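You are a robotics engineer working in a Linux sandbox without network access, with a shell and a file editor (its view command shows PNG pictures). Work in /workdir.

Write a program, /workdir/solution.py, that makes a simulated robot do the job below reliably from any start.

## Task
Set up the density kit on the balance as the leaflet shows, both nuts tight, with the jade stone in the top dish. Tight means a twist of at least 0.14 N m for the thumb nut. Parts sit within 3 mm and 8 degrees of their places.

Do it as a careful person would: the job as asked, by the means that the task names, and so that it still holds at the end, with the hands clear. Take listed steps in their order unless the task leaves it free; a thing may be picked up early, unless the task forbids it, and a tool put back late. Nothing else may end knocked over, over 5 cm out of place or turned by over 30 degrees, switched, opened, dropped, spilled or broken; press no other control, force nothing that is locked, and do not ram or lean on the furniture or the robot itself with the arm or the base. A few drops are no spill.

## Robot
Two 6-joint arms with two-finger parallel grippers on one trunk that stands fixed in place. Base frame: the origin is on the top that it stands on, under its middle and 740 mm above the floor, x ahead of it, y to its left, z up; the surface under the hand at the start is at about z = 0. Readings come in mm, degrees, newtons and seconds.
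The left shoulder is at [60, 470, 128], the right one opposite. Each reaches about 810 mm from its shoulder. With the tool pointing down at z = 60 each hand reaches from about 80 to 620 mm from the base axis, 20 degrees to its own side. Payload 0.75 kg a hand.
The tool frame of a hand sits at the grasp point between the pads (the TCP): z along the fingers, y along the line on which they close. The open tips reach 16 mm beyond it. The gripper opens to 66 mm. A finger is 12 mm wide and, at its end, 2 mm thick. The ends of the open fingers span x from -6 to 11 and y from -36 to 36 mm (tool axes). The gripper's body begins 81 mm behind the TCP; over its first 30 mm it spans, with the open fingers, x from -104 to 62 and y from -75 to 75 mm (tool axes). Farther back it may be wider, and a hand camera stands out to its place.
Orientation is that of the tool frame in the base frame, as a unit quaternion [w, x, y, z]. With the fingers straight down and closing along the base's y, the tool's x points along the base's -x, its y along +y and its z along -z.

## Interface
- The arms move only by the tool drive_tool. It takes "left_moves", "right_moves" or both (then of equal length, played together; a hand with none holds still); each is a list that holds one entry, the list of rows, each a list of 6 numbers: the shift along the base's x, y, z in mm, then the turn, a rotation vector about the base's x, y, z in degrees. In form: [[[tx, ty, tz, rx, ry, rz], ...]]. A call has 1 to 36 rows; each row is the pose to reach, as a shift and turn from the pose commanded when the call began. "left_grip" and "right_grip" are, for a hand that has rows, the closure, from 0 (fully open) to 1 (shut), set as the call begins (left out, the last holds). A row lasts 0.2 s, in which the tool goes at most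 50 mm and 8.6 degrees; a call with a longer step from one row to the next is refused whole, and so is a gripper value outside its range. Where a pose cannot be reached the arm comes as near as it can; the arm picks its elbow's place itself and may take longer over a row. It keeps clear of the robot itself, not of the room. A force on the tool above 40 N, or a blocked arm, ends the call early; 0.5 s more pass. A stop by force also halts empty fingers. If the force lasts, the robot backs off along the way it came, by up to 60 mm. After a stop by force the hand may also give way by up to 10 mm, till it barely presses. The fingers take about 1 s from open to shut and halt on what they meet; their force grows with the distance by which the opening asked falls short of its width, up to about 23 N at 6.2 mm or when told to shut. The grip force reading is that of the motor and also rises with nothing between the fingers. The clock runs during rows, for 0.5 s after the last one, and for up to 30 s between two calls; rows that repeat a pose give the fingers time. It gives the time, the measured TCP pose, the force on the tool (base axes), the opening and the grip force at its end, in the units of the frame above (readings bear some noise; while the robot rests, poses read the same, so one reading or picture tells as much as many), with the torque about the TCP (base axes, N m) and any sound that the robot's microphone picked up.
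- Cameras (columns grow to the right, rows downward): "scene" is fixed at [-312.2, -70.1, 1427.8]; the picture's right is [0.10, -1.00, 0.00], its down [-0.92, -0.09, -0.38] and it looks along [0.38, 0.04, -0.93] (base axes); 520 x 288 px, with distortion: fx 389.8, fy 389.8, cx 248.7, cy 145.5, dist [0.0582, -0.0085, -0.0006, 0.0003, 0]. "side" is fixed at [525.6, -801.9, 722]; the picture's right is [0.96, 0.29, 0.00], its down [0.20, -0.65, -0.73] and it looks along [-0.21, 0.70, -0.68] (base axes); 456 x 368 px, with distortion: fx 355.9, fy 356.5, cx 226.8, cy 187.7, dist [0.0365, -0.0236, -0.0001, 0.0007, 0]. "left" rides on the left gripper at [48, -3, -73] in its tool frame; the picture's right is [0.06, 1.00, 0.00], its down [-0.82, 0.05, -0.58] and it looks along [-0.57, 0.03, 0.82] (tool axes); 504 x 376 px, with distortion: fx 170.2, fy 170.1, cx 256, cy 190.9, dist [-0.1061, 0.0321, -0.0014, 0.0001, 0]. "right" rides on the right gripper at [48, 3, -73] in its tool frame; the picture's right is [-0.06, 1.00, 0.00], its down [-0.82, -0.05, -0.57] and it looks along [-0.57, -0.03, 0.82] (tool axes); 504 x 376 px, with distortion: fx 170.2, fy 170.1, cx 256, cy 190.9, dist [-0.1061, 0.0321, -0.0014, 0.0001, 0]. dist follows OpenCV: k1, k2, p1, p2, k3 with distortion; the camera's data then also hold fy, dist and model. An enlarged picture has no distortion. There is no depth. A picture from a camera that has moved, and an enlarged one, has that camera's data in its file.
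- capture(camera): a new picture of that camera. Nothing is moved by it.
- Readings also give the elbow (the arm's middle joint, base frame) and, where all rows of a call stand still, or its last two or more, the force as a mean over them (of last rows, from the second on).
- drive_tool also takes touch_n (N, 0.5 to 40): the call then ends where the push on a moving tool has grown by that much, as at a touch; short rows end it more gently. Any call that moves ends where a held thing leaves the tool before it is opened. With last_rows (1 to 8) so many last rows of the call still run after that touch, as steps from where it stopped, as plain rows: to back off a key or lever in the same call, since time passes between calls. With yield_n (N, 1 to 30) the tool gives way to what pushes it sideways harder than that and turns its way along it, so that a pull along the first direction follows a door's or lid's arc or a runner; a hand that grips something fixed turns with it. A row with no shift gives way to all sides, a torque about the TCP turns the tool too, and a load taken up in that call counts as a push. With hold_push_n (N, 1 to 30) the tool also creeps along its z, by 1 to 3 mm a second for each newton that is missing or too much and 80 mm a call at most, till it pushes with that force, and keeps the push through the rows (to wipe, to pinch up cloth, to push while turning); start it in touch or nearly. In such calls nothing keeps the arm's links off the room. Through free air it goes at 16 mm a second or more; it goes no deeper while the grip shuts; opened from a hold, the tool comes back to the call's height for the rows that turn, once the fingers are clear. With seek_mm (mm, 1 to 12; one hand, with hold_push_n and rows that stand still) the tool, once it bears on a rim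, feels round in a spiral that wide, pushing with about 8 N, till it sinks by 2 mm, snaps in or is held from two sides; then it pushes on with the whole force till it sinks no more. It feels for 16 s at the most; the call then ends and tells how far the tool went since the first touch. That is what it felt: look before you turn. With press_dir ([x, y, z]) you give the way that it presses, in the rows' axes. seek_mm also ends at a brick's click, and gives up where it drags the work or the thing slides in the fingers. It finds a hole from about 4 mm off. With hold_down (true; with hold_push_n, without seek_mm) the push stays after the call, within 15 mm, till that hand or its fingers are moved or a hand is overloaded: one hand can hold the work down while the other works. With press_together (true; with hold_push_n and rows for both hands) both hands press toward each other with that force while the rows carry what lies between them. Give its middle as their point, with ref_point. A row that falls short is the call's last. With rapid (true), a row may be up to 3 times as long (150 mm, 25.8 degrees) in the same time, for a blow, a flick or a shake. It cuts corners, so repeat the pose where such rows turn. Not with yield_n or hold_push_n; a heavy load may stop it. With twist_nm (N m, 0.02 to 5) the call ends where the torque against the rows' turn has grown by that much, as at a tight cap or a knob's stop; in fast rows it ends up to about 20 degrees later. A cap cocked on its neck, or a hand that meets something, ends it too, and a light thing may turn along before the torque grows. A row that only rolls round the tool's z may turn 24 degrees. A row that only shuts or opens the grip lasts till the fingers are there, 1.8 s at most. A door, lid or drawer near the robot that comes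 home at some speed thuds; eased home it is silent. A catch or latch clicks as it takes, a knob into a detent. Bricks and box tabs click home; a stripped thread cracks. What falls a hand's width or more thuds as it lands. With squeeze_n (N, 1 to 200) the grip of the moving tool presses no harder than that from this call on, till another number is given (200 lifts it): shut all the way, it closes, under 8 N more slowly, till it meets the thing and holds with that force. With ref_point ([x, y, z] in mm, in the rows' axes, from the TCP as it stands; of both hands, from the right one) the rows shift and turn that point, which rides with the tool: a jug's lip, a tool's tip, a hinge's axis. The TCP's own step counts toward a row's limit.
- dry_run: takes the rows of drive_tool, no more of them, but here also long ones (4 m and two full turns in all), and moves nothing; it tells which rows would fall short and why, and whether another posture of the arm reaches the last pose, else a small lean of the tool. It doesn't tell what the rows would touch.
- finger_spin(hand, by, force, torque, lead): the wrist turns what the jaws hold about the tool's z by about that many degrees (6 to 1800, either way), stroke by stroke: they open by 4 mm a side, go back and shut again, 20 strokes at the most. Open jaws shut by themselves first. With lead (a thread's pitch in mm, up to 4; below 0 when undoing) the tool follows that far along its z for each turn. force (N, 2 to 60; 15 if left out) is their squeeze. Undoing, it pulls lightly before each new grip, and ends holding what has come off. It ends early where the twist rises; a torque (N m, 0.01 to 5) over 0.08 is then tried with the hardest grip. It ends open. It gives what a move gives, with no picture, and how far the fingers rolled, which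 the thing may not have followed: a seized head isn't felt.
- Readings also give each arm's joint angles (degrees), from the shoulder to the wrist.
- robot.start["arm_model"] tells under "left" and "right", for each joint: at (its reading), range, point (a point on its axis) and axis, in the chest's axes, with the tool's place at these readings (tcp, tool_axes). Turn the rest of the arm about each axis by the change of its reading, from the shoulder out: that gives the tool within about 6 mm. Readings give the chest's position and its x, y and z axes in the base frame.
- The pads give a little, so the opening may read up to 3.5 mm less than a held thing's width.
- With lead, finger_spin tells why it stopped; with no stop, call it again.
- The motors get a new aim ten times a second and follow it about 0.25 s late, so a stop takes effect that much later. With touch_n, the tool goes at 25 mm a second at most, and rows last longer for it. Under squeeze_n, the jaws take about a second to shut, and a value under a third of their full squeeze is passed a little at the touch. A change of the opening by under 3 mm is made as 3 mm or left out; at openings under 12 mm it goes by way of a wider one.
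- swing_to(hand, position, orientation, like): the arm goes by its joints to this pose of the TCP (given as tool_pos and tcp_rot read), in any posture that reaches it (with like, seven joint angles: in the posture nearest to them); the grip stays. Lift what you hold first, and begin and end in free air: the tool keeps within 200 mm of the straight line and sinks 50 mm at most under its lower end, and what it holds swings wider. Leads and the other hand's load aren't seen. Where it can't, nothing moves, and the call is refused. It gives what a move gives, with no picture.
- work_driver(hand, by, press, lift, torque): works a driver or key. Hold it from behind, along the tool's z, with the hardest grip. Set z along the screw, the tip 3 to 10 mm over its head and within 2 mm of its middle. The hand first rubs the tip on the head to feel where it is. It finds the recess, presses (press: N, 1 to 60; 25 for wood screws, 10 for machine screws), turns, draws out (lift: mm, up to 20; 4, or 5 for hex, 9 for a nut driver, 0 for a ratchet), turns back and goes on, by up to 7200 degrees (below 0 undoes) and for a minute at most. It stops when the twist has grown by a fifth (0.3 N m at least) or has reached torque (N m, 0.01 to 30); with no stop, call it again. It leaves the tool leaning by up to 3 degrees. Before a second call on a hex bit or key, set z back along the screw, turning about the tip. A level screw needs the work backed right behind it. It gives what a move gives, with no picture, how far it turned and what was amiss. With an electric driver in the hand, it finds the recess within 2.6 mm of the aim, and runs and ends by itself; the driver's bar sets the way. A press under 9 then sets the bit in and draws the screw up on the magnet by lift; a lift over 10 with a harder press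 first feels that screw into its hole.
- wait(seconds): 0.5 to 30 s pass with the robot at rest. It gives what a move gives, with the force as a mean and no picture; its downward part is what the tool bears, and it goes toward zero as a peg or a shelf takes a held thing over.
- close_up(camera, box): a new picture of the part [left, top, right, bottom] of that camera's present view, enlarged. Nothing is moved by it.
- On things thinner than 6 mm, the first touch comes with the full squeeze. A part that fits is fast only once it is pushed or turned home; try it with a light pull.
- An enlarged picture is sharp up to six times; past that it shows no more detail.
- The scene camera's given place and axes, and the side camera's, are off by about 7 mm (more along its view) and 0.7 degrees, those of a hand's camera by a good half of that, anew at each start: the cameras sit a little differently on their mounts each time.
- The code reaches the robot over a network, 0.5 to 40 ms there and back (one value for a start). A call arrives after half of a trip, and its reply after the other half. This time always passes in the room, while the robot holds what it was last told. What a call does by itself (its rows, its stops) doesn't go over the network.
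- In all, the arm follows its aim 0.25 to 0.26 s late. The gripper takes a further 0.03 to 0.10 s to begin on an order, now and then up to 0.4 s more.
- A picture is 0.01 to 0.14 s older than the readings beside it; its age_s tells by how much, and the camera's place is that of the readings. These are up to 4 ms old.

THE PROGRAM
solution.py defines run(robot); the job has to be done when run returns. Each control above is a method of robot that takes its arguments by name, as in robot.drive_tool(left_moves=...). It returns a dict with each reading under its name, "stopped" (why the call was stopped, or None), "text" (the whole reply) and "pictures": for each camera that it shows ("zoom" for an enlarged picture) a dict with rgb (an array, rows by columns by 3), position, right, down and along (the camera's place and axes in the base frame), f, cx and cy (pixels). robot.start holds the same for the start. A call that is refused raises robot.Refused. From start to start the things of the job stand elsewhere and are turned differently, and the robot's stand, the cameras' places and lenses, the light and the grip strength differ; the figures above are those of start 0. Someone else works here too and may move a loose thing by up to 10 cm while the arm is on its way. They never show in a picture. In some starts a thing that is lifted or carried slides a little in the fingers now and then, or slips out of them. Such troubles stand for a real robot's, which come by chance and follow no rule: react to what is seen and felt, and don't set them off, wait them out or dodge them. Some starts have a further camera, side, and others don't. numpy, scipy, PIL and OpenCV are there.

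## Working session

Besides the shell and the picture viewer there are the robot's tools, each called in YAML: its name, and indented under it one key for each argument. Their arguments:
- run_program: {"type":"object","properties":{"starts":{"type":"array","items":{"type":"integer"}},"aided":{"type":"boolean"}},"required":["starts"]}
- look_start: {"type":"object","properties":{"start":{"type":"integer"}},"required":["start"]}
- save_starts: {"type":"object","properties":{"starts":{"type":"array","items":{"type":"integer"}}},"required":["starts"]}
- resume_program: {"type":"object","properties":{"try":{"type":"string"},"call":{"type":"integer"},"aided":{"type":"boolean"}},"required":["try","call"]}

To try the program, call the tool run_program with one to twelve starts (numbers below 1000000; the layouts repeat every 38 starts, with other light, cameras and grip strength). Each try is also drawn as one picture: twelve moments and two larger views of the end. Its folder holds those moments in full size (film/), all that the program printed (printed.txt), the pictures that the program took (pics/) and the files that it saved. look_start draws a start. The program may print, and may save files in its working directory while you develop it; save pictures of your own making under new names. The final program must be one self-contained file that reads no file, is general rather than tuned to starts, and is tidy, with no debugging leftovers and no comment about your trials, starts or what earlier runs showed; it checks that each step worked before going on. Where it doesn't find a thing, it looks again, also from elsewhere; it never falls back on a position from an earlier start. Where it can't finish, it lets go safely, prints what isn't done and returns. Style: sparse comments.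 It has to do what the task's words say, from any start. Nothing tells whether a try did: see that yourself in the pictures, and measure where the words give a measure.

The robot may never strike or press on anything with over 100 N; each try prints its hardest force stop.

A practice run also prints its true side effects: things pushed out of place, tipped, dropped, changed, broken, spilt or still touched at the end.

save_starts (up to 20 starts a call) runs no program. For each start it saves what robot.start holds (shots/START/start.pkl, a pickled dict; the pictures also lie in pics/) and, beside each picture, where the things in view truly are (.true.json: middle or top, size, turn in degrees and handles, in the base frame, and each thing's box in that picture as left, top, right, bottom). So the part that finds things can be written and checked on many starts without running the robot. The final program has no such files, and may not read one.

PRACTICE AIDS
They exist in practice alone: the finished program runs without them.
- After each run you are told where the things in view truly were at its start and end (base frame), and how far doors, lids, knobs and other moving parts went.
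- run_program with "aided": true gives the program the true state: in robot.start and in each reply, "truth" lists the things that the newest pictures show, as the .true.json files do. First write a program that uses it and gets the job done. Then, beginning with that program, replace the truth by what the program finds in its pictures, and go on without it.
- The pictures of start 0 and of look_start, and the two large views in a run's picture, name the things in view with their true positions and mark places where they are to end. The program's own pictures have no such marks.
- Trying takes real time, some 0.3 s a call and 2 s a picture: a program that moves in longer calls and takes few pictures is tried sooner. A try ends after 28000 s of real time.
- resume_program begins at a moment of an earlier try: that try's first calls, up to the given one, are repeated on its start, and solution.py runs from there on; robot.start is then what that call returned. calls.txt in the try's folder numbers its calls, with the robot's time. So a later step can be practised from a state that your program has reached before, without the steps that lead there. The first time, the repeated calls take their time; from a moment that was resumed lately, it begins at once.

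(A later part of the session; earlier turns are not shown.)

```bash
cd /workdir; cat src/b_vision.py
```

```text
# ---------------------------------------------------------------- solid models
class Shape:
    """Edges to match in pictures, and convex solids that hide things and take up room."""

    def __init__(self, clear=False):
        self.rows, self.cones, self.solids, self.blocks, self.corners, self.count_edges = [], [], [], [], [], 0
        self.clear, self._edges, self._skin = clear, None, None

    def count(self, length):
        return max(3, int(round(length / 0.8)))

    def _add(self, P, D, A, B, ds, w):
        n = len(P)
        cols = [np.broadcast_to(np.asarray(c, float), (n, 3)) for c in (P, D, A, B)]
        self.rows.append(np.hstack(cols + [np.full((n, 3), (ds, w, self.count_edges))]))
        self.count_edges += 1

    def line(self, a, b, n1, n2=None, w=1.0):
        a, b = np.asarray(a, float), np.asarray(b, float)
        n = self.count(norm(b - a))
        P = a + np.outer((np.arange(n) + 0.5) / n, b - a)
        self._add(P, unit(b - a), n1, n1 if n2 is None else n2, norm(b - a) / n, w)

    def loop(self, corners, normal=UP, w=1.0):
        for a, b in zip(corners, np.roll(corners, -1, axis=0)):
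            self.line(a, b, normal, w=w)

    def circle(self, T, r, z, n1=(0, 1), n2=None, w=1.0, arc=(0, 360)):
        """A circle round T's z; the faces' normals are given as (outward, upward)."""
        span = np.radians(arc[1] - arc[0])
        n = max(self.count(span * r), int(span * 6))
        a = np.radians(arc[0]) + span * (np.arange(n) + 0.5) / n
        R = T[:3, :3]
        out = np.c_[np.cos(a), np.sin(a)] @ R[:, :2].T
        A, B = (m[0] * out + m[1] * R[:, 2] for m in (n1, n1 if n2 is None else n2))
        self._add(T[:3, 3] + r * out + z * R[:, 2], np.cross(R[:, 2], out), A, B, span * r / n, w)

    def lathe(self, profile, T=np.eye(4), w=1.0, skip=(), smooth=()):
        """A turned body; the profile of (radius, height) runs up the outside and in over the top.

        Its smooth corners show only as part of the silhouette."""
        p = np.asarray(profile, float)
        d = unit(np.diff(p, axis=0))
        N = np.c_[d[:, 1], -d[:, 0]]
        bore, floor = p[p[:, 1] == p[:, 1].max()][-1, 0], p[-1, 1]
        for i, (r, z) in enumerate(p):
            if r > 0 and i not in skip:
                self.circle(T, r, z, N[max(i - 1, 0)], N[min(i, len(N) - 1)], -w if i in smooth else w)
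        for (r0, z0), (r1, z1) in zip(p[:-1], p[1:]):
            if z1 - z0 > 0.05:
                if z1 - z0 > 1.6:
                    self.cones.append((T, r0, z0, r1, z1, w, self.count(z1 - z0)))
                for low, high, hole in ((z0, min(z1, floor), 0), (max(z0, floor), z1, bore)):
                    if high > low:
                        self.rod(min(r0, r1), low, high, T, hole)

    def rod(self, r, z0, z1, T=np.eye(4), bore=0.0):
        self.solids.append(('rod', inv(T), r, z0, z1, bore))
        a = np.linspace(0, 2 * np.pi, 4 + min(int(1.3 * r), 28), endpoint=False)
        sides = [apply(T, [(x, y, z0), (x, y, z1)]) for x, y in r * np.c_[np.cos(a), np.sin(a)]]
        self.blocks.append(np.vstack(sides))
        for k, ends in enumerate(sides):
            self._trace(*ends, 12 if k % 3 == 0 else 1e4)

    def _trace(self, a, b, gap):
        self.corners.append(np.linspace(a, b, 2 + int(norm(b - a) / gap)))

    def hull(self, points, w=1.0, solid=True, keep=None):
        """A convex body. keep(a, b) picks the edges that show."""
        P = np.asarray(points, float)
        H = ConvexHull(P)
        if solid:
            self.solids.append(('hull', np.unique(H.equations.round(6), axis=0)))
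            self.blocks.append(P)
        found = []
        for i, near in enumerate(H.neighbors):
            for j in near[near > i]:
                if H.equations[i, :3] @ H.equations[j, :3] < 0.999:
                    found.append((*sorted(set(H.simplices[i]) & set(H.simplices[j])), i, j))
        for a, b, i, j in sorted(found):
            if solid:
                self._trace(P[a], P[b], max(5.0, norm(P[a] - P[b]) / 30))
            if w and (keep is None or keep(P[a], P[b])):
                self.line(P[a], P[b], H.equations[i, :3], H.equations[j, :3], w)

    def box(self, xs, ys, zs, **more):
        self.hull([(x, y, z) for x in xs for y in ys for z in zs], **more)

    def edges(self, eye):
        """Rows of point, tangent, two face normals, spacing, weight and edge number, as seen from eye."""
        if self._edges is None:
            self._edges = np.vstack(self.rows) if self.rows else np.zeros((0, 15))
        out = [self._edges]
        for k, (T, r0, z0, r1, z1, w, n) in enumerate(self.cones):
            e = apply(inv(T), eye)
            reach = r0 + (r1 - r0) * (e[2] - z0) / (z1 - z0)
            half = np.arccos(np.clip(reach / max(np.hypot(e[0], e[1]), 1e-6), -1, 1))
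            for s in (0, 1):
                a = np.arctan2(e[1], e[0]) + (2 * s - 1) * half
                A, B = apply(T, [[r * np.cos(a), r * np.sin(a), z] for r, z in ((r0, z0), (r1, z1))])
                P = A + np.outer((np.arange(n) + 0.5) / n, B - A)
                v = unit(eye - P)
                tail = (norm(B - A) / n, w * (0.2 < half < 2.9), self.count_edges + 2 * k + s)
                out.append(np.hstack([P, np.tile(unit(B - A), (n, 1)), v, -v, np.tile(tail, (n, 1))]))
        return np.vstack(out)

    def hides(self, P, eye, inset=0.12):
        """Whether the sight lines from the points to the eye pass through a solid."""
        hit = np.zeros(len(P), bool)
        V = eye - P
        low, high = self.skin()[1:]
        to = (low + high) / 2 - P
        t = np.clip((to * V).sum(1) / (V * V).sum(1), 0, 1)
        if self.clear or not (np.linalg.norm(to - t[:, None] * V, axis=1) < norm(high - low) / 2).any():
            return hit
        with np.errstate(divide='ignore', invalid='ignore'):
            for s in self.solids:
                if s[0] == 'hull':
                    rate = V @ s[1][:, :3].T
                    t = -(P @ s[1][:, :3].T + s[1][:, 3] + inset) / np.where(rate == 0, 1e-12, rate)
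                    lo = np.where(rate < 0, t, 0).max(1)
                    hi = np.where(rate >= 0, t, 1).min(1)
                else:
                    p, v = apply(s[1], P), V @ s[1][:3, :3].T + 1e-9
                    a, b = (v[:, :2] ** 2).sum(1), (p[:, :2] * v[:, :2]).sum(1)
                    root = np.sqrt(b * b - a * ((p[:, :2] ** 2).sum(1) - (s[2] - inset) ** 2))
                    t0, t1 = (s[3] + inset - p[:, 2]) / v[:, 2], (s[4] - inset - p[:, 2]) / v[:, 2]
                    lo = np.maximum((-b - root) / a, np.minimum(t0, t1))
                    hi = np.minimum((-b + root) / a, np.maximum(t0, t1))
                    if s[5]:
                        wide = [np.hypot(*(p + t[:, None] * v)[:, :2].T) for t in (np.maximum(lo, 0), np.minimum(hi, 1))]
                        hi = np.where(np.maximum(*wide) < s[5] + abs(inset), lo, hi)
                hit |= np.maximum(lo, 0) < np.minimum(hi, 1)
        return hit

    def skin(self):
        """Points along the solids' edges, and the corners of the box round them."""
        if self._skin is None:
            P = np.unique(np.vstack(self.corners).round(2), axis=0)
            self._skin = P, P.min(0), P.max(0)
        return self._skin

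    def distance(self, P, limit):
        """About how near the points come to the solids, up to the limit."""
        low, high = self.skin()[1:]
        P = P[((P > low - limit) & (P < high + limit)).all(1)]
        if not len(P):
            return limit
        d = np.full(len(P), float(limit))
        for s in self.solids:
            if s[0] == 'hull':
                d = np.minimum(d, (P @ s[1][:, :3].T + s[1][:, 3]).max(1))
            else:
                p = apply(s[1], P)
                r = np.hypot(p[:, 0], p[:, 1])
                side = np.maximum(r - s[2], s[5] - r) if s[5] else r - s[2]
                end = np.maximum(s[3] - p[:, 2], p[:, 2] - s[4])
                d = np.minimum(d, np.where((side > 0) & (end > 0), np.hypot(side, end), np.maximum(side, end)))
        return float(d.min())


def gap(a, A, b, B, limit):
    """The room between the shapes a and b at the poses A and B, up to the limit."""
    (Pa, a0, a1), (Pb, b0, b1) = a.skin(), b.skin()
    if norm(apply(A, (a0 + a1) / 2) - apply(B, (b0 + b1) / 2)) > (norm(a1 - a0) + norm(b1 - b0)) / 2 + limit:
        return limit
    T = inv(B) @ A
    return min(b.distance(apply(T, Pa), limit), a.distance(apply(inv(T), Pb), limit))


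# ---------------------------------------------------------------- pictures
class Picture:
    def __init__(self, data):
        self.rgb = np.ascontiguousarray(data['rgb'])
        self.h, self.w = self.rgb.shape[:2]
        self.f = np.array([data['f'], data.get('fy', data['f'])])
        self.c = np.array([data['cx'], data['cy']])
        self.dist = np.array(data.get('dist', np.zeros(5)), float)
        U, _, Vt = np.linalg.svd(np.c_[data['right'], data['down'], data['along']])
        self.given = pose(data['position'], U @ Vt)
        # The square root evens out the grain between light and dark parts.
        self.img = cv2.GaussianBlur(np.sqrt(self.rgb.astype(np.float32) + 12) * 22, (0, 0), 0.6)
        self.grain = max(0.25, float(np.median(np.abs(np.diff(self.img[::3], axis=1)))))
        self.claimed, self._slopes = np.zeros((self.h, self.w), np.float32), {}

    def claim(self, o):
        """Marks the outline's edges as explained, so that other things do not latch onto them."""
        ends = np.round(16 * np.stack([o.u - 3 * o.t, o.u + 3 * o.t], 1)).astype(np.int32)
        cv2.polylines(self.claimed, list(ends), False, 1.0, 2, shift=4)

    def cover(self, parts):
        """The pixels that the shapes, at their poses in the camera's frame, fill."""
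        mask = np.zeros((self.h, self.w), np.uint8)
        for shape, T in parts:
            for P in (apply(T, block) for block in shape.blocks):
                if P[:, 2].min() > 5:
                    cv2.fillConvexPoly(mask, cv2.convexHull(np.round(self.project(P)).astype(np.int32)), 1)
        return mask

    def project(self, P):
        """Pixels of points given in the camera's frame."""
        z = np.maximum(P[..., 2], 1e-3)
        x, y = np.clip(P[..., 0] / z, -9, 9), np.clip(P[..., 1] / z, -9, 9)
        if self.dist.any():
            k1, k2, p1, p2, k3 = self.dist
            r2 = np.minimum(x * x + y * y, 5.0 if k2 >= 0 else 1.5)
            g = 1 + r2 * (k1 + r2 * (k2 + r2 * k3))
            x, y = x * g + 2 * p1 * x * y + p2 * (r2 + 2 * x * x), y * g + p1 * (r2 + 2 * y * y) + 2 * p2 * x * y
        return np.stack([x, y], -1) * self.f + self.c

    def inside(self, u, margin=3):
        return ((u > margin) & (u < np.array([self.w, self.h]) - 1 - margin)).all(-1)

    def pick(self, img, u):
        flat = np.asarray(u, np.float32).reshape(u.shape[0], -1, 2)
        return cv2.remap(img, flat, None, cv2.INTER_LINEAR, borderMode=cv2.BORDER_REPLICATE)

    def slopes(self, blur):
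        """How surely an edge runs through each pixel, for normals in 12 directions."""
        if blur not in self._slopes:
            g = cv2.GaussianBlur(self.img, (0, 0), 0.9)
            gx, gy = (cv2.Sobel(g, cv2.CV_32F, i, 1 - i, ksize=3) / 8 for i in (1, 0))
            xx, xy, yy = (cv2.GaussianBlur(m.mean(2), (0, 0), 0.8) for m in (gx * gx, gx * gy, gy * gy))
            total = xx + yy + (0.7 * self.grain) ** 2
            maps = []
            for a in np.radians(np.arange(12) * 30.0):
                m = np.maximum((xx - yy) * np.cos(a) + 2 * xy * np.sin(a), 0) / total
                m = m * m * (0.5 + 0.5 * total / (total + 9))
                if blur:
                    m = cv2.GaussianBlur(cv2.dilate(m, np.ones((2 * blur + 1,) * 2, np.uint8)), (0, 0), 0.6 * blur)
                maps.append(m - 0.5 * cv2.blur(m, (25 + 8 * blur,) * 2))
            self._slopes[blur] = np.array(maps)
        return self._slopes[blur]


def stitch(tiles):
    """One picture from enlarged parts of the same view."""
    f, (h, w) = tiles[0]['f'], tiles[0]['rgb'].shape[:2]
    spans = np.vstack([(np.array([(0, 0), (w, h)]) - (t['cx'], t['cy'])) * f / t['f'] for t in tiles])
    low, size = spans.min(0), tuple(int(n) for n in np.ptp(spans, axis=0))
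    ramp = np.outer(*[np.minimum(np.arange(n) + 1, n - np.arange(n)) for n in (h, w)]).astype(np.float32)[..., None]
    total = 0
    for t in tiles:
        k = f / t['f']
        M = np.c_[k * np.eye(2), -low - k * np.array([t['cx'], t['cy']])]
        total = total + cv2.warpAffine(np.dstack([t['rgb'] * ramp, ramp]), M, size)
    return dict(tiles[0], rgb=(total[..., :3] / (total[..., 3:] + 1e-6)).astype(np.uint8), cx=-low[0], cy=-low[1])


def outline(pic, shape, T, others=(), spacing=4.0):
    """Visible edge points of a shape whose pose in the camera's frame is T; others are (shape, pose)."""
    eye = inv(T)[:3, 3]
    E = shape.edges(eye)
    v = unit(eye - E[:, :3])
    f1, f2 = (v * E[:, 6:9]).sum(1), (v * E[:, 9:12]).sum(1)
    P = apply(T, E[:, :3])
    u = pic.project(P)
    t = (pic.project(apply(T, E[:, :3] + 0.05 * E[:, 3:6])) - u) / 0.05
    speed = np.linalg.norm(t, axis=1)
    weight = np.where(np.minimum(f1, f2) < 0, np.abs(E[:, 13]), 0.7 * E[:, 13])
    ok = (np.maximum(f1, f2) > 0.03) & (P[:, 2] > 15) & pic.inside(u) & (weight > 0)
    run = np.cumsum(speed * E[:, 12] * ok) / spacing
    i = np.flatnonzero(ok & (np.diff(np.floor(run), prepend=-1) > 0))
    i = i[~shape.hides(E[i, :3], eye)]
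    for other, S in others:
        if len(i):
            i = i[~other.hides(apply(inv(S), P[i]), inv(S)[:3, 3], -0.6)]
    t = unit(t[i])
    return SimpleNamespace(index=i, X=E[i, :3], u=u[i], t=t, n=np.c_[-t[:, 1], t[:, 0]], w=weight[i],
                           edge=E[i, 14].astype(int), scale=pic.f[0] / P[i, 2])


def edges_near(pic, o, reach, most=5):
    """For each outline point: offsets and strengths of the picture's edges along its normal."""
    d = np.arange(-reach - 1.5, reach + 1.51, 0.5)
    along = np.array([-2.0, -1.0, 0.0, 1.0, 2.0])
    u = (o.u[:, None, None] + d[:, None, None] * o.n[:, None, None] + along[:, None] * o.t[:, None, None])
    strip = pic.pick(pic.img, u).reshape(len(o.u), len(d), len(along), 3).mean(2)
    g = np.sqrt(((strip[:, 3:] + strip[:, 2:-1] - strip[:, 1:-2] - strip[:, :-3]) ** 2).mean(2)) / 2
    left, mid, right = g[:, :-2], g[:, 1:-1], g[:, 2:]
    peak = np.where((mid > left) & (mid >= right), mid, 0)
    at = d[2:-3] + 0.25 + 0.25 * (right - left) / np.maximum(2 * mid - left - right, 1e-6)
    top = np.argsort(-peak, axis=1)[:, :most]
    at, peak = np.take_along_axis(at, top, 1), np.take_along_axis(peak, top, 1)
    sure = peak ** 3 / (peak ** 3 + (1.3 * pic.grain) ** 3)
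    sure = sure * (0.45 + 0.55 * peak / (peak + 6))
    at = np.where(peak > 0, at, 0)
    u = o.u[:, None] + at[..., None] * o.n[:, None]
    return at, sure * pic.inside(u, 1) * (1 - 0.7 * pic.pick(pic.claimed, u))


def twist(x):
    return pose(x[:3], turn(x[3:])[:3, :3])


def untwist(T):
    return np.r_[T[:3, 3], rotvec(T)]


def pixel_rates(pic, T, o):
    """Shift of the outline along its normals for a small twist of the shape in its own frame."""
    P = apply(T, o.X)
    G = np.stack([((pic.project(P + 0.01 * T[:3, k]) - o.u) * o.n).sum(1) for k in range(3)], 1) / 0.01
    return np.hstack([G, np.radians(np.cross(o.X, G))])


def solve_edges(J, at, sure, w, info, mean, spreads):
    """Annealed robust fit of the parameters x, so that J x meets the edges; info and mean are the prior."""
    x = np.zeros(J.shape[1])
    for s in spreads:
        p = sure * np.exp(-0.5 * ((at - (J @ x)[:, None]) / s) ** 2)
        total = p.sum(1)
        target = (p * at).sum(1) / np.maximum(total, 1e-9)
        weight = w * total / (total + 0.25) / (s * s + 0.3)
        H = J.T @ (J * weight[:, None])
        x = np.linalg.solve(H + info, J.T @ (weight * target) + info @ mean)
    return x, H, total, target


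def group_outline(pic, group, T, others, spacing=4.0):
    """The outline of several (shape, pose) that move as one, in the group's frame."""
    placed = [(s, T @ L) for s, L in group]
    parts = []
    for k, (s, L) in enumerate(group):
        o = outline(pic, s, T @ L, placed[:k] + placed[k + 1:] + list(others), spacing)
        o.X, o.edge, o.part = apply(L, o.X), o.edge + 1000 * k, np.full(len(o.w), k)
        parts.append(vars(o))
    return SimpleNamespace(**{key: np.concatenate([p[key] for p in parts]) for key in parts[0]})


def candidates(pic, o, T, cov, keep=5, limit=12000):
    """Twists within the prior at which the outline lies best on edges."""
    if len(o.w) > 220:
        i = np.linspace(0, len(o.w) - 1, 220).astype(int)
        o = SimpleNamespace(**{k: v[i] for k, v in vars(o).items()})
    J, L = pixel_rates(pic, T, o), np.linalg.cholesky(cov + 1e-9 * np.eye(6))
    value, V = np.linalg.eigh(L.T @ J.T @ J @ L / len(J))
    px = np.sqrt(np.maximum(value, 1e-12))
    for blur in (0, 1, 2, 3, 5, 8):
        step = 1.0 + 0.9 * blur
        half = np.round(2.8 * px / step).astype(int)
        if np.prod(2.0 * half + 1) < 2.5 * limit:
            break
    if not half.any():
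        return [np.zeros(6)], blur
    half = np.minimum(half, 30)
    Z = np.stack(np.meshgrid(*[np.arange(-h, h + 1) * step / s for h, s in zip(half, px)]), -1).reshape(-1, 6)
    Z = Z[(Z ** 2).sum(1) < 11]
    x = Z @ (L @ V).T
    maps = pic.slopes(blur)
    way = np.round(np.degrees(np.arctan2(o.n[:, 1], o.n[:, 0])) / 15).astype(int) % 12
    score = np.empty(len(x))
    for a in range(0, len(x), 1500):
        R = T[:3, :3] @ Rotation.from_rotvec(x[a:a + 1500, 3:], degrees=True).as_matrix()
        P = o.X @ R.transpose(0, 2, 1) + apply(T, x[a:a + 1500, :3])[:, None]
        u = np.round(pic.project(P.astype(np.float32))).astype(int)
        got = maps[way, np.clip(u[..., 1], 0, pic.h - 1), np.clip(u[..., 0], 0, pic.w - 1)]
        score[a:a + 1500] = np.where(pic.inside(u, 1), got, 0.05) @ o.w / o.w.sum()
    score -= 0.003 * (Z ** 2).sum(1)
    out = []
    for _ in range(keep):
        b = int(score.argmax())
        if out and score[b] < 0.55 * top:
            break
        top = score[b] if not out else top
        out.append(x[b])
        score[np.linalg.norm((Z - Z[b]) * px, axis=1) < 2.2 * step] = -9
    return out, blur


def refine(views, group, T0, info, x0, spread):
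    """Fit the group's pose to the edges in views, each a (picture, camera's pose, hiding shapes)."""
    T = T0 @ twist(x0)
    for spreads in ([spread, spread, 0.7 * spread], [0.6 * spread + 0.3, 1.1, 0.9], [0.9, 0.7, 0.6, 0.6]):
        rows = []
        for pic, C, others in views:
            o = group_outline(pic, group, inv(C) @ T, [(s, inv(C) @ S) for s, S in others])
            if len(o.w) > 2:
                crowd = np.bincount(o.edge)[o.edge]
                rows.append((pixel_rates(pic, inv(C) @ T, o), *edges_near(pic, o, np.ceil(2.2 * spreads[0] + 1)),
                             o.w, 1 / (1 + crowd / 12)))
        if sum(len(r[0]) for r in rows) < 6:
            return None
        J, at, sure, w, share = (np.concatenate(c) for c in zip(*rows))
        x, H, total, target = solve_edges(J, at, sure, w * share, info, untwist(inv(T) @ T0), spreads)
        T = T @ twist(x)
    met = (sure * np.exp(-0.5 * ((at - (J @ x)[:, None]) / 0.75) ** 2)).max(1)
    off = untwist(inv(T0) @ T)
    return SimpleNamespace(T=T, H=H, score=float(met @ (w * share) / (w @ share)), count=len(w),
                           odd=float(off @ info @ off))


def fit(views, group, T0, cov, keep=4):
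    """Search the first view for the group near the pose T0, then refine in all."""
    pic, C, others = views[0]
    o = group_outline(pic, group, inv(C) @ T0, [(s, inv(C) @ S) for s, S in others])
    if len(o.w) < 8:
        return None
    starts, blur = candidates(pic, o, inv(C) @ T0, cov, keep)
    info = np.linalg.inv(cov + 1e-6 * np.eye(6))
    fits = [f for f in (refine(views, group, T0, info, x, 1.5 + 0.9 * blur) for x in starts) if f]
    return max(fits, key=lambda f: f.score - 0.004 * f.odd, default=None)


def scan(pic, C, shape, rest, yaws, area, free, keep):
    """Poses, within an area of the table, at which the shape's outline lies best on edges among the free pixels."""
    P = apply(rest, shape.skin()[0])
    radius, B = np.hypot(P[:, 0], P[:, 1]).max(), inv(C)
    scale = pic.f[0] / norm(np.r_[np.mean(area, 0), 0] - C[:3, 3])
    blur = int(np.clip(radius * scale / 20, 1, 5))
    step = (1.2 + 1.5 * blur) / scale
    maps = np.pad(pic.slopes(blur) * free, ((0, 0), (1, 1), (0, 0))).reshape(-1, pic.w)
    yaws = np.arange(*yaws, np.degrees(1.4 * step / radius)) if yaws[1] > yaws[0] else [0]
    cell = min(0.3 * C[2, 3], 150 * step)
    cuts = [np.array_split(np.arange(a, b, step), int(np.ceil((b - a) / cell))) for a, b in zip(*area)]
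    found = []
    for xs, ys in ((xs, ys) for xs in cuts[0] for ys in cuts[1]):
        spots = np.stack(np.meshgrid(xs, ys, [0]), -1).reshape(-1, 3)
        spots = spots[pic.inside(pic.project(apply(B, spots)), -radius * scale / 2)]
        if not len(spots):
            continue
        middle = spots[np.linalg.norm(spots - spots.mean(0), axis=1).argmin()]
        D = (B[:3, :3] @ (spots - middle).T).astype(np.float32)
        for yaw in yaws:
            T = B @ pose(middle) @ rz(yaw) @ rest
            o = outline(pic, shape, T, spacing=max(4, radius * scale / 7))
            if len(o.w) < 10:
                continue
            x, y, z = apply(T, o.X).T.astype(np.float32)[:, :, None] + D[:, None]
            way = np.round(np.degrees(np.arctan2(o.n[:, 1:], o.n[:, :1])) / 15) % 12
            z = float(pic.f[0]) / np.maximum(z, 1)
            rows = np.clip(y * z + float(pic.c[1] + 1), 0, pic.h + 1) + (way * (pic.h + 2)).astype(np.float32)
            got = cv2.remap(maps, x * z + float(pic.c[0]), rows, cv2.INTER_NEAREST)
            score = (o.w / (o.w.sum() + 5)).astype(np.float32) @ got
            for _ in range(keep if len(yaws) == 1 else 2):
                b = score.argmax()
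                found.append((score[b], spots[b], yaw))
                score[np.hypot(spots[:, 0] - spots[b, 0], spots[:, 1] - spots[b, 1]) < 4 * step] = -9
    out = []
    for score, p, yaw in sorted(found, key=lambda f: -f[0]):
        if len(out) < keep and all(norm(p - q) + radius * np.radians(abs(wrap(yaw - a))) > 4 * step for q, a in out):
            out.append((p, yaw))
    return [pose(p) @ rz(yaw) @ rest for p, yaw in out], step, np.degrees(step / radius)


def adjoint(T):
    """Turns a twist in the frame T into the same motion in the outer frame."""
    R, (x, y, z) = T[:3, :3], np.radians(T[:3, 3])
    return np.block([[R, np.array([[0, -z, y], [z, 0, -x], [-y, x, 0]]) @ R], [np.zeros((3, 3)), R]])


def spread(*s):
    return np.diag(np.square(np.asarray(s, float)))
```

```bash
cd /workdir; cat src/h_job.py | sed -n 1,330p
```

```text
# ---------------------------------------------------------------- the job
def step(name, base, seat, gate, slack, short=0.0, lift=45):
    """The hand sets the part down short of its seat by short. From gate above that it is in a hole with that slack."""
    return SimpleNamespace(name=name, base=base, seat=seat, gate=gate, slack=slack, short=short, lift=lift)


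THREAD, PITCH, TIGHT = 4.8, 0.8, 0.21
STEPS = [
    step('collar', 'balance', shift(z=41.5), 22.5, 0.9),
    step('frame', 'balance', shift(z=53), 11, 0.8),
    step('weight', 'frame', shift(79.7, 0, 12), 11, 0.9),
    step('weight', 'frame', shift(-79.7, 0, 12), 11, 0.9),
    step('bridge', 'balance', shift(z=36.5), 5, 0.5),
    step('beaker', 'bridge', shift(z=39), 6, 1.0),
    step('post', 'bridge', shift(0, -43.1, 39), 16, 0.35),
    step('thermometer', 'post', shift(0, 25, 9.6), 68, 0.9, lift=80),
    step('bar', 'frame', shift(z=129), 22, 0.7),
    step('nut', 'frame', shift(50, 0, 139), 12 - THREAD, 0.7, THREAD),
    step('nut', 'frame', shift(-50, 0, 139), 12 - THREAD, 0.7, THREAD),
    step('hanger', 'bar', shift(z=-92), 102, 1.5, lift=112),
    step('dish', 'hanger', shift(z=112), 7, 0.8),
    step('jade', 'dish', shift(z=12), 2, 3.5, 3.5),
]
STORED = {
    'thermometer': step('thermometer', 'holder', shift(-5, -6, 60), 68, 0.9),
    'hanger': step('hanger', 'holder', shift(52, -6, 26), 102, 1.5),
}
TIPS = (4, 0, 12)
GRID = np.mgrid[-3:3.1:0.25, -3:3.1:0.25].reshape(2, -1).T
ROCKING = spread(0.3, 0.3, 0.4, 2.5, 2.5, 1)
ASTRAY = spread(2, 2, 2, 3, 3, 3)


class Job:
    def __init__(self, robot):
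        self.robot, self.belief = robot, Belief()
        self.arms = [Arm(robot, self.belief, side) for side in ('left', 'right')]
        names = ['balance', 'holder', 'leaflet'] + [s.name for s in STEPS]
        self.things = [Thing(self.belief, name) for name in names]
        for name, s in STORED.items():
            self.the(name).put(self.the('holder'), s.seat, spread(1, 1, 0.4, 1, 1, 0.1))
            self.the(name).located = True
        self.eyes = Eyes(robot, self.belief, self.arms, self.things)
        self.plan = Planner(self.arms, self.things)
        self.placed, self.last, self.ready, self.inspected = {}, self.arms[0], False, False

    def the(self, name):
        return next(t for t in self.things if t.name == name)

    # ------------------------------------------------------------ moving about
    @staticmethod
    def moving(arm, stopped):
        if stopped:
            raise Trouble('the %s arm was stopped: %s' % (arm.side, stopped))

    def go(self, arm, T, **options):
        self.moving(arm, arm.follow(*self.plan.way(arm, T), **options))

    def slide(self, arm, T, pace=0.4, **options):
        self.moving(arm, arm.follow(arm.line(T), pace, **options))

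    def hop(self, arm, T, rise, free=True):
        self.moving(arm, arm.hop(T, rise, free))

    def rise(self, arm):
        """Up over all that may stand on the table."""
        if arm.hand.pose[2, 3] < 190:
            for q in self.plan.above(arm, arm.q, 210 - arm.hand.pose[2, 3]):
                self.go(arm, fk(arm.base, q), rest=0)

    def park(self, arm):
        T = shift(300, 480 * arm.sign - 20, 300) @ ry(175)
        if norm(diff(T, arm.hand.pose)[:3]) > 30 and not arm.held:
            self.go(arm, T, rest=0)

    def use(self, arm):
        self.park(self.plan.other(arm))
        self.last = arm

    def view(self, arm, point, distance, taken=(), floor=0):
        """Bring the hand's camera to see the point; gives the tool's pose, or None."""
        T = self.plan.view(arm, point, distance, taken, floor)
        if T is not None:
            self.use(arm)
            self.go(arm, T)
        return T

    # ------------------------------------------------------------ finding
    def learn_arm(self, arm):
        """Learn the camera's place on the hand, then the joints' offsets from views of the balance."""
        for width in (26, 66):
            arm.grip(width)
            self.eyes.calibrate(arm)
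        balance, taken, good = self.the('balance'), [], 0
        floor = 0 if all(t.found for t in self.things) else 175
        for distance in (260, 220, 190, 190, 240):
            T = self.view(arm, apply(balance.pose, (0, -15, 42)), distance, taken, floor) if good < 3 else None
            if T is not None:
                taken.append(T)
                good += bool(self.eyes.match(balance, self.eyes.picture(arm, bounds(balance, 15)), arm))
        if not good:
            balance.located = False
            raise Trouble('the %s hand does not see the balance' % arm.side)
        arm.known = True

    def look_down(self, arm, point):
        if not arm.held:
            self.rise(arm)
            arm.grip(66)
            if self.view(arm, np.r_[point, 0], 340, floor=190) is not None:
                self.eyes.search(arm, (np.subtract(point, 190), np.add(point, 190)))

    def search(self, wanted, arm=None):
        """Look for the things until they are found: with the arm where they were last, then all over the table."""
        def missing():
            return [t for t in wanted if not t.found]

        if arm and missing():
            self.look_down(arm, missing()[0].pose[:2, 3])
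        if missing():
            for arm in self.arms:
                self.rise(arm)
                self.park(arm)
            self.eyes.search(self.eyes, TABLE)
        for k, (x, y) in enumerate(((400, 80), (150, 90), (430, 330), (190, 300))):
            for arm in self.arms:
                if missing():
                    self.look_down(arm, (x, y * arm.sign))
                if missing() and k == 0:
                    self.eyes.search(self.eyes, TABLE)

    def lose(self, thing):
        thing.hang_on(None)
        thing.located, thing.turned, thing.tight = False, 0.0, False

    # ------------------------------------------------------------ looking
    def see(self, arm, thing, doubt=0.0):
        """Look at a thing that stands somewhere, perhaps up to some times doubt (mm) off where it is believed."""
        margin = 4 + 2.5 * (doubt + np.sqrt(np.diag(self.belief.doubt(thing, arm.camera))[:3].max()))
        pic = self.eyes.picture(arm, bounds(thing, margin))
        wider = spread(doubt, doubt, 0.7 * doubt, 1, 1, doubt / 2) if doubt else None
        if thing.parent in self.things:
            self.eyes.match(thing.parent, pic, arm, wider)
        return self.eyes.match(thing, pic, arm, wider)

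    def see_held(self, arm, pic=None, jolt=1):
        """Find how the held thing sits between the fingers, in which it may slide and pivot."""
        thing = arm.held
        pads = shift(4, 0, 10)
        thing.loosen(about(thing.local, pads, spread(0.1, 0.02, 0.1, 0.05, 0.25 * jolt, 0.05)))
        pic = pic or self.eyes.picture(arm, bounds(thing, 8))
        seen = self.eyes.match(thing, pic, arm, about(thing.local, pads, spread(2, 0.2, 2, 1, 5, 1)))
        if seen is False:
            wider = about(thing.local, pads, spread(4, 0.3, 4, 1.5, 12, 1.5))
            if thing.name == 'frame':
                wider += about(thing.local, pose(pads[:3, 3], thing.local[:3, :3]), spread(0, 0, 0, 0, 0, 14))
            seen = self.eyes.match(thing, self.eyes.picture(arm, bounds(thing, 30)), arm, wider)
        arm.unseen = 0 if seen else arm.unseen + (seen is False)
        if arm.unseen > 2 or not arm.gripping:
            raise Trouble('the %s is not seen in the hand' % thing.name)
        return seen

    def see_kit(self, arm, points):
        """Fit the balance and all that is on it in one picture; gives the picture and what fitted."""
        pic, seen = self.eyes.picture(arm, points), {}
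        for thing in [self.the('balance'), *self.placed.values()]:
            rocks = thing.name == 'frame'
            if thing.parent:
                thing.loosen(spread(0.03, 0.03, 0.03, *[0.12 if rocks else 0.04] * 3))
            seen[thing] = self.eyes.match(thing, pic, arm, ROCKING if rocks else None)
        return pic, seen

    def see_seat(self, arm, base, seat, s, whole=False, jolt=1):
        """One picture of the held thing where it meets the rim of its seat, and of what is round that."""
        thing = arm.held
        low, high = thing.shape.skin()[1:]
        level = np.clip(s.gate - self.stance(thing, base, seat, s)[1], 0, high[2] - 5)
        reach = np.maximum(high[:2] + 6, 42 if base.name == 'bar' else 26)
        points = [corners(thing.pose, *zip(np.r_[low[:2], level] - 3, np.r_[high[:2] + 3, min(high[2], level + 25)])),
                  corners(base.pose @ seat, *zip(np.r_[-reach, max(s.gate - 24, -6)], np.r_[reach, s.gate]))]
        if whole:
            points += [bounds(t) for t in (base, thing, base.root)]
        pic, seen = self.see_kit(arm, np.vstack(points))
        if base not in seen:
            seen[base] = self.eyes.match(base, pic, arm)
        self.see_held(arm, pic, jolt)
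        return any(seen.values())

    # ------------------------------------------------------------ taking and setting down
    def settle(self, arm, goal, point, limits, tries=5):
        """Hop until the point, carried by the tool, is within the limits of where the tool's pose goal has it."""
        bias = np.zeros(6)
        for attempt in range(tries + 1):
            miss = np.r_[apply(arm.hand.pose, point) - apply(goal, point), diff(arm.hand.pose, goal)[3:]]
            share = np.abs(miss) / limits
            if max(norm(share[:2]), *share[2:]) < 1 + 0.1 * attempt:
                return True
            bias += 0.3 * np.clip(miss, -2, 2) * (attempt > 0)
            if attempt < tries:
                self.hop(arm, moved(goal, -bias), 5)
        return False

    def close_on(self, arm, thing, G, width):
        arm.grip(0)
        if not width - 5 < arm.width < width + 3:
            raise Trouble('the grip on the %s reads %.1f mm' % (thing.name, arm.width))
        thing.hang_on(arm.hand)
        arm.held, arm.held_width, arm.unseen = thing, arm.width, 0
        A = adjoint(G @ shift(4, 0, 10))
        thing.loosen(A @ spread(0.5, 2, 0.4, 1.5, 1.0, 2 * bool(thing.kind.period)) @ A.T)
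        off = untwist(inv(G @ shift(4, 0, 10)) @ inv(thing.local) @ shift(4, 0, 10))
        H = np.linalg.inv(spread(99, 0.25, 99, 0.6, 99, 0.6 if thing.name in ('bar', 'bridge', 'post') else 99))
        self.belief.learn(np.linalg.inv(A) @ self.belief.between(thing, arm.hand), H, H @ off)

    def still_there(self, arm, thing, doubt, blind=False):
        """Make sure of the thing below the hand, or else give it up as moved."""
        seen = self.see(arm, thing, doubt)
        if seen is False or not (seen or blind):
            if self.see(arm, thing, 12):
                return
            self.eyes.duds.append((thing.name, thing.pose[:3, 3]))
            if thing.parent is self.the('holder') and not self.see(arm, thing.parent):
                thing = thing.parent
            self.lose(thing)
            raise Trouble('the %s is not where it was' % thing.name)

    def pick(self, arm, thing, G, width, lift):
        self.use(arm)
        arm.grip(opening(width))
        self.go(arm, raised(thing.pose @ G, 45))
        self.still_there(arm, thing, 7)
        for height in (24, 7):
            if norm((thing.pose @ G - arm.hand.pose)[:2, 3]) > 20:
                raise Trouble('the %s has been moved' % thing.name)
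            self.slide(arm, raised(thing.pose @ G, height))
            self.still_there(arm, thing, 0, True)
            if height > 10:
                self.settle(arm, raised(thing.pose @ G, height), TIPS, (3.5, 3.5, 6, 2, 2, 2))
        self.slide(arm, thing.pose @ G, 0.2)
        self.settle(arm, thing.pose @ G, TIPS, (1.5, 1.5, 1.1, 1.5, 1.5, 1.5))
        home = thing.pose
        self.close_on(arm, thing, G, width)
        self.draw_out(arm, home, 0, lift)

    def draw_out(self, arm, home, start, end):
        """Lift the held thing along the axis of the pose home, keeping its foot on that axis."""
        thing = arm.held
        for height in np.linspace(start, end, int(np.ceil((end - start) / 45)) + 1)[1:]:
            self.slide(arm, raised(home, height) @ inv(thing.local))
            self.see_held(arm)
            if thing.name == 'hanger' and 60 < height < 85:
                self.settle(arm, raised(home, height) @ inv(thing.local), thing.local[:3, 3], (1.5, 1.5, 4, 2, 2, 4))

    def let_go(self, arm, base, seat=None, slack=0.0):
        thing = arm.held
        arm.relax()
        thing.hang_on(base)
        width, arm.held = arm.width, None
        arm.grip(min(66, width + 14))
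        if seat is not None:
            thing.put(base, seat, spread(slack / 2, slack / 2, 0.5, 0.5, 0.5, 1))
        self.slide(arm, raised(arm.hand.pose, 30))

    def put_down(self, arm, X):
        thing = arm.held
        self.go(arm, raised(X, 40) @ inv(thing.local))
        self.see_held(arm)
        self.slide(arm, raised(X, 5) @ inv(thing.local))
        self.settle(arm, raised(X, 5) @ inv(thing.local), TIPS, (4, 4, 3, 1.2, 1.2, 4))
        self.slide(arm, raised(X, -2.5) @ inv(thing.local), 0.2, free=False, rest=1)
        self.let_go(arm, None)
        thing.loosen(about(thing.pose, pose(thing.pose[:3, 3]), spread(1.5, 1.5, 2, 2, 2, 2)))
        self.belief.pin(thing, None, moved(X, diff(thing.pose, X) * (1, 1, 0, 0, 0, 1)), (5, 5, 5, 5, 5, 5))

    # ------------------------------------------------------------ fitting a part into its seat
    @staticmethod
    def stance(thing, base, seat, s):
        """How the thing misses its seat at the level of the rim, and its height over the seat."""
        T = inv(seat) @ thing.on(base)
        x, y, _ = apply(T, (0, 0, np.clip(s.gate - T[2, 3], 0, s.gate)))
        return np.array([x, y, 0, 0, 0, yaw_of(T) * (thing.kind.period > 0)]), T[2, 3]

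    @staticmethod
    def over(arm, base, seat, height, aside=np.zeros(6)):
        """The tool's pose that has the held thing at the height over its seat."""
        return base.pose @ seat @ shift(z=height) @ twist(aside) @ inv(arm.held.local)

    def sink(self, arm, base, seat, s, aside):
        """Lower the held thing in its hole as far as it goes; gives the height left."""
        now, stride = self.stance(arm.held, base, seat, s)[1], 6
        for _ in range(10):
            goal = self.over(arm, base, seat, max(now - stride, -1.5 if now < 8 else 3), aside)
            self.slide(arm, goal, 0.25, free=False, rest=1)
            before, now = now, self.stance(arm.held, base, seat, s)[1]
            if now < 0.8 or now > before - 1.5:
                break
            stride = min(2 * stride, 25)
        self.see_seat(arm, base, seat, s)
        return self.stance(arm.held, base, seat, s)[1]

    def tap(self, arm, base, seat, s):
        """Tap the held thing onto its seat, learning from each miss where the arm lands and where the hole is."""
        level, bias, odds, aloft = s.gate, np.zeros(6), None, True
        for k in range(26):
            if odds is None:
                odds = (1 + (GRID ** 2).sum(1) / 0.7) ** -2.2
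            aside = np.r_[max(GRID, key=lambda p: odds @ np.exp(-((GRID - p) ** 2).sum(1) / 0.7)), 0, 0, 0, 0]
            low = level + 3 if aloft else max(level - 4.5, -2)
            self.hop(arm, self.over(arm, base, seat, low, aside - bias), max(level + 4 - low, 5), aloft)
            self.see_seat(arm, base, seat, s, whole=k % 9 == 8, jolt=1 if aloft else 3)
            miss, now = self.stance(arm.held, base, seat, s)
            if not aloft and (now < level - 2 or now < 1.5) and norm(miss[:2]) < s.slack + 2.5:
                level = now if now < 0.8 else self.sink(arm, base, seat, s, aside - bias)
                if level < 1.5:
                    return True
                odds = None
                continue
            gain = 0.5 if k == 0 else max(0.4, 0.8 - 0.1 * k)
            bias += gain * np.clip(miss - aside, -2.5, 2.5)
            if not aloft:
                odds = odds * (1 - 0.7 * np.exp(-((GRID - miss[:2]) ** 2).sum(1) / (2 * s.slack ** 2)))
            aloft = level > s.gate - 2 and norm((miss - aside)[:2]) > 1.6 + 0.1 * k
        return False

    def insert(self, arm, base, seat, s):
        thing = arm.held
        self.go(arm, self.over(arm, base, seat, s.gate + 22))
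        if not self.see_seat(arm, base, seat, s, whole=True, jolt=4):
```

```bash
cd /workdir; cat src/h_job.py | sed -n 331,640p
```

```text
            self.find_again(arm, base.root)
            self.go(arm, self.over(arm, base, seat, s.gate + 22))
        self.see_seat(arm, base, seat, s)
        self.slide(arm, self.over(arm, base, seat, s.gate + 6), 0.3)
        if s.name == 'jade':
            self.see_seat(arm, base, seat, s)
            self.slide(arm, self.over(arm, base, seat, 0), 0.2)
            self.settle(arm, self.over(arm, base, seat, 0), TIPS, (1.3, 1.3, 1, 2, 2, 4))
        elif not self.tap(arm, base, seat, s):
            self.draw_out(arm, base.pose @ seat, self.stance(thing, base, seat, s)[1], s.gate + 22)
            raise Trouble('the %s does not go in' % thing.name)

    def find_again(self, arm, thing):
        """Follow the balance or the holder, with all that is on it, when it has been moved."""
        for owner in (arm, self.eyes):
            if self.eyes.match(thing, self.eyes.picture(owner, bounds(thing, 100)), owner, spread(35, 35, 1, 0, 0, 10)):
                return
        raise Trouble('the %s is not where it was' % thing.name)

    # ------------------------------------------------------------ the nuts
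    def swivel(self, arm, X, H, start, end, **options):
        """Turn the tool, at H on the pose X, clockwise down the thread; gives how far it went and why it stopped."""
        before, path = arm.hand.pose, [arm.q]
        for a in np.linspace(start, end, int(abs(end - start) / 5) + 2)[1:]:
            q = ik(arm.base, X @ shift(z=-PITCH * a / 360) @ rz(-a) @ H, path[-1])
            if q is None:
                break
            path.append(q)
        stopped = arm.follow(path, **options)
        return wrap(-yaw_of(arm.hand.pose @ inv(before)) - 155) + 155, stopped

    def tighten(self, arm, X):
        """Turn on in small steps while the nut resists; gives how far, and whether it bore the full twist twice."""
        H, total, firm = inv(X) @ arm.hand.pose, 0, 0
        for k in range(8):
            total += self.swivel(arm, X, H, 5 * k, 5 * k + 5, free=False)[0]
            firm += arm.twist > TIGHT and arm.gripping
            if firm == 2 or k > 1 and arm.twist < 0.11:
                break
        return total, firm == 2

    def screw(self, arm, base, seat, G):
        """Run the held nut down its thread stroke by stroke, and tighten it."""
        nut, stopped, full = arm.held, None, 360 * THREAD / PITCH
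        nut.hang_on(base)
        arm.held = None
        for _ in range(60):
            X = base.pose @ seat @ pose((inv(seat) @ nut.local)[:3, 3])
            H, turned, tight = inv(X) @ arm.hand.pose, 0, False
            span = self.plan.arc(arm, nut, X, G, 36)
            if stopped:
                turned, tight = self.tighten(arm, X)
            if not tight and turned < span:
                more, stopped = self.swivel(arm, X, H, turned, span, free=False, twist_nm=0.1)
                turned += more
                if arm.gripping and (stopped or arm.twist > 0.15) and turned < span:
                    more, tight = self.tighten(arm, X)
                    turned += more
                stopped = stopped or arm.twist > 0.15
            nut.turned += turned
            arm.relax()
            arm.grip(36)
            nut.put(base, seat @ shift(z=-THREAD * min(nut.turned / full, 1)), spread(0.25, 0.25, 0.5, 0.5, 0.5, 0.1))
            if tight and nut.turned > 0.75 * full:
                return self.slide(arm, raised(arm.hand.pose, 30))
            if span < 20 or nut.turned > 2 * full:
                break
            self.swivel(arm, nut.pose, G, turned, 0)
            pic, _ = self.see_kit(arm, corners(nut.pose, (-35, 35), (-25, 25), (-12, 20)))
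            if not self.eyes.match(nut, pic, arm):
                raise Trouble('the nut is not seen on its stud')
            self.settle(arm, base.pose @ seat @ pose((inv(seat) @ nut.local)[:3, 3]) @ G, TIPS, (1.5, 1.5, 1.4, 1.5, 1.5, 3))
            arm.grip(0)
        raise Trouble('the nut does not get tight')

    def regrip(self, nut, base, seats):
        """Take hold of a nut that is on its thread already."""
        ends = self.plan.strokes(nut, [base.pose @ X for X in seats], nut.kind.grips, 45, 12)
        if not ends:
            raise Trouble('no grip turns the nut')
        (arm, i), (_, k) = min(ends.items(), key=lambda e: e[1][0] + nut.kind.grips[e[0][1]][2])
        nut.relabel(rz(yaw_of(inv(nut.local) @ seats[k])))
        self.pick(arm, nut, *nut.kind.grips[i][:2], 0)
        return arm, nut.kind.grips[i][0], seats[k]

    # ------------------------------------------------------------ one part from its place to its seat
    def seat_of(self, s):
        base, seat = self.the(s.base), s.seat
        if s.name == 'post' and apply(base.on(self.the('balance')), seat[:3, 3])[1] > 0:
            seat = rz(180) @ seat
        return base, seat

    def hand_over(self, giver, X, G, width):
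        taker, thing = self.plan.other(giver), giver.held
        taker.grip(28)
        self.go(giver, X @ inv(thing.local))
        self.see_held(giver)
        self.go(taker, thing.pose @ G @ shift(z=-60))
        try:
            for back in (28, 0):
                seen = self.see(taker, thing, 3 * (back > 0))
                if not seen and back == 0:
                    raise Trouble('the %s hand does not see the %s' % (taker.side, thing.name))
                self.slide(taker, thing.pose @ G @ shift(z=-back))
            self.see(taker, thing)
            self.settle(taker, thing.pose @ G, TIPS, (1.3, 1.3, 1.3, 1.2, 1.2, 1.2))
            self.close_on(taker, thing, G, width)
            giver.held = None
        finally:
            empty = taker if giver.held else giver
            empty.grip(28)
            self.slide(empty, empty.hand.pose @ shift(z=-50))
            self.use(self.plan.other(empty))
        self.see_held(taker)

    def fetch(self, thing, base, seats, s):
        """Get the thing into a hand that can set it on one of the seats; gives that arm, the grip and the seat."""
        grips, lying = thing.kind.grips, thing.name == 'post' and thing.pose[2, 2] < 0.7
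        finish = self.plan.strokes if s.name == 'nut' else self.plan.holds
        ends = finish(thing, [base.pose @ X for X in seats], grips, s.gate + 22, 12)
        onward = {key: cost + grips[key[1]][2] for key, (cost, _) in ends.items()}
        takes, meetings = lying_post_grips() if lying else grips, {}
        for _ in range(3):
            turns = thing.turns()
            starts = self.plan.holds(thing, [thing.pose @ S for S in turns], takes, s.lift, 18)
            if lying and not meetings:
                for giver in self.arms:
                    last = sorted((c, i) for (arm, i), c in onward.items() if arm is not giver)[:2]
                    for j in [j for j, (G, _, c) in enumerate(takes) if (thing.pose @ G)[2, 2] < -0.8 and c < 3]:
                        for cost, i in last:
                            more, X = self.plan.meeting(giver, takes[j][0], grips[i][0], thing)
                            if cost + more / 2 < meetings.get((giver, j), (50,))[0]:
                                meetings[giver, j] = cost + more / 2 + takes[j][2], i, X
                onward = {key: m[0] for key, m in meetings.items()}
            cost, key = min(((starts[k][0] + onward[k], k) for k in starts if k in onward), default=(NEVER, None),
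                            key=lambda c: c[0])
            spot = None
            if cost > min(onward.values(), default=0) + 4 and thing.parent is None:
                first = {k: c + takes[k[1]][2] / 2 for k, (c, _) in starts.items()}
                rest = shift(*-thing.pose[:2, 3]) @ thing.pose
                other, via, X = self.plan.stopover(thing, rest, takes, first, onward)
                if other + 2 < cost:
                    key, spot = via, X
            if key is None:
                break
            (arm, i), (G, width, _) = key, takes[key[1]]
            thing.relabel(turns[starts[key][1]])
            self.pick(arm, thing, G, width, s.lift)
            if spot is not None:
                self.put_down(arm, spot)
                continue
            if lying:
                _, i, X = meetings[key]
                self.hand_over(arm, X, *grips[i][:2])
                arm = self.plan.other(arm)
            return arm, grips[i][0], seats[ends[arm, i][1]]
        raise Trouble('no grip brings the %s to its place' % thing.name)

    def in_place(self, thing, s, leeway=0.0):
        base, seat = self.seat_of(s)
        T = inv(seat) @ thing.on(base)
        low, high = thing.shape.skin()[1:]
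        miss = apply(T, (low + high) / 2) - (low + high) / 2 if not thing.kind.period else T[:3, 3]
        turned = abs(wrap(yaw_of(T), thing.kind.period)) if thing.kind.period else 0
        return norm(miss[:2]) < 2 + s.slack and abs(miss[2]) < 2.5 + leeway and max(angle(T[:3, 2], UP), turned) < 7.5

    def confirm(self, arm, thing, s, leeway=0.0):
        """See the part in its place, if need be from other sides too."""
        taken, ever = [], False
        for k in range(4):
            pic, _ = self.see_kit(arm, bounds(thing, 25))
            seen = self.eyes.match(thing, pic, arm, ASTRAY * (1 + 3 * k))
            if seen and self.in_place(thing, s, leeway):
                return
            ever = ever or seen
            taken.append(arm.hand.pose)
            if k == 3 or self.view(arm, bounds(thing).mean(0), 170, taken) is None:
                break
        if not ever:
            self.lose(thing)
        raise Trouble('the %s is not in its place' % thing.name)

    def part_for(self, s):
        """Of the parts of that name, the one on the seat, or else the one on the seat's side of the table."""
        base, seat = self.seat_of(s)
        goal = (base.pose @ seat)[:3, 3]
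        side = min(self.arms, key=lambda arm: norm(goal - arm.base))
        spare = [t for t in self.things if t.name == s.name and t not in self.placed.values()]
        return min(spare, key=lambda t: (not t.found, norm(t.pose[:3, 3] - goal) > 30, norm(t.pose[:3, 3] - side.base)))

    def mount(self, k):
        s = STEPS[k]
        if not self.part_for(s).found:
            self.search([self.part_for(s)], self.last)
        thing, (base, seat) = self.part_for(s), self.seat_of(s)
        if not thing.found:
            raise Trouble('the %s is not to be found' % s.name)
        seats = [seat @ S @ shift(z=s.short) for S in thing.turns()]
        if thing.parent is base and self.in_place(thing, s, s.short):
            arm = self.last
            if s.name == 'nut' and not thing.tight:
                arm, G, start = self.regrip(thing, base, seats)
        else:
            arm, G, start = self.fetch(thing, base, seats, s)
            self.insert(arm, base, start, s)
        if s.name == 'nut' and arm.held:
            self.screw(arm, base, start, G)
            thing.tight = True
        elif arm.held:
            self.let_go(arm, base, start @ shift(z=-s.short), s.slack)
        self.confirm(arm, thing, s)
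        self.placed[k] = thing

    # ------------------------------------------------------------ when something has gone wrong
    def stow(self, arm):
        """Set the held thing down where it is safe."""
        thing, G = arm.held, inv(arm.held.local)
        arm.unseen = -9
        if thing.name in STORED:
            s, holder = STORED[thing.name], self.the('holder')
            poses = [holder.pose @ s.seat @ S for S in thing.turns()]
        else:
            rest = max(thing.kind.rests + [np.eye(4)], key=lambda R: R[2, :3] @ thing.pose[2, :3])
            poses = [shift(x, y) @ rz(a) @ rest for x, y in self.plan.spots(thing, [arm]) for a in range(0, 360, 30)]
        k = self.plan.best_pose(arm, poses, G, opening(arm.width), 45, self.plan.obstacles(arm, [thing]))[1]
        if k is None:
            raise Trouble('there is no place to put the %s down' % thing.name)
        if thing.name in STORED:
            seat = inv(holder.pose) @ poses[k]
            self.insert(arm, holder, seat, s)
            self.let_go(arm, holder, seat, s.slack)
        else:
            self.put_down(arm, poses[k])

    def clear_hands(self):
        for arm in self.arms:
            if arm.held and not arm.gripping:
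                self.lose(arm.held)
                arm.held = None
            if arm.held:
                self.stow(arm)
            elif arm.hand.pose[2, 3] < 260:
                arm.grip(max(arm.width, min(arm.held_width + 14, 66)))
                for q in self.plan.above(arm, arm.q, 25):
                    arm.follow(self.plan.sample(arm, [arm.q, q]), 0.4, free=False)

    # ------------------------------------------------------------ the whole
    def prepare(self):
        self.search([self.the('balance')])
        if not self.the('balance').found:
            raise Trouble('the balance is not to be found')
        for arm in self.arms:
            if not arm.known:
                self.learn_arm(arm)
        self.search(self.things)
        self.ready = True

    def inspect(self):
        """Look the finished kit over; a part that is seen out of its place counts as not done."""
        arm = self.last
        self.view(arm, apply(self.the('balance').pose, (0, 0, 130)), 210)
        pic, seen = self.see_kit(arm, np.vstack([bounds(t, 10) for t in self.placed.values()]))
        for k, thing in list(self.placed.items()):
            if seen[thing] is False or not self.in_place(thing, STEPS[k]):
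                del self.placed[k]
                self.confirm(arm, thing, STEPS[k])
                self.placed[k] = thing
        self.inspected = True

    def left_to_do(self):
        return [k for k in range(len(STEPS)) if k not in self.placed]

    def advance(self):
        if not self.ready:
            self.prepare()
        elif self.left_to_do():
            self.mount(self.left_to_do()[0])
        else:
            self.inspect()

    def attempt(self, action):
        try:
            action()
            return True
        except (Trouble, self.robot.Refused, np.linalg.LinAlgError) as trouble:
            print('Trouble:', trouble)
            return False

    def work(self):
        failures = 0
        for _ in range(4 * len(STEPS)):
            if self.inspected or failures > 6:
                break
            worked = (not failures or self.attempt(self.clear_hands)) and self.attempt(self.advance)
            failures = 0 if worked else failures + 1
        if failures:
            self.attempt(self.clear_hands)
        for arm in self.arms:
            self.attempt(lambda: self.park(arm))


def run(robot):
    job = Job(robot)
    job.work()
    left = [STEPS[k].name for k in job.left_to_do()]
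    print('Not done: ' + ', '.join(left) if left else 'The density kit is set up.')
```

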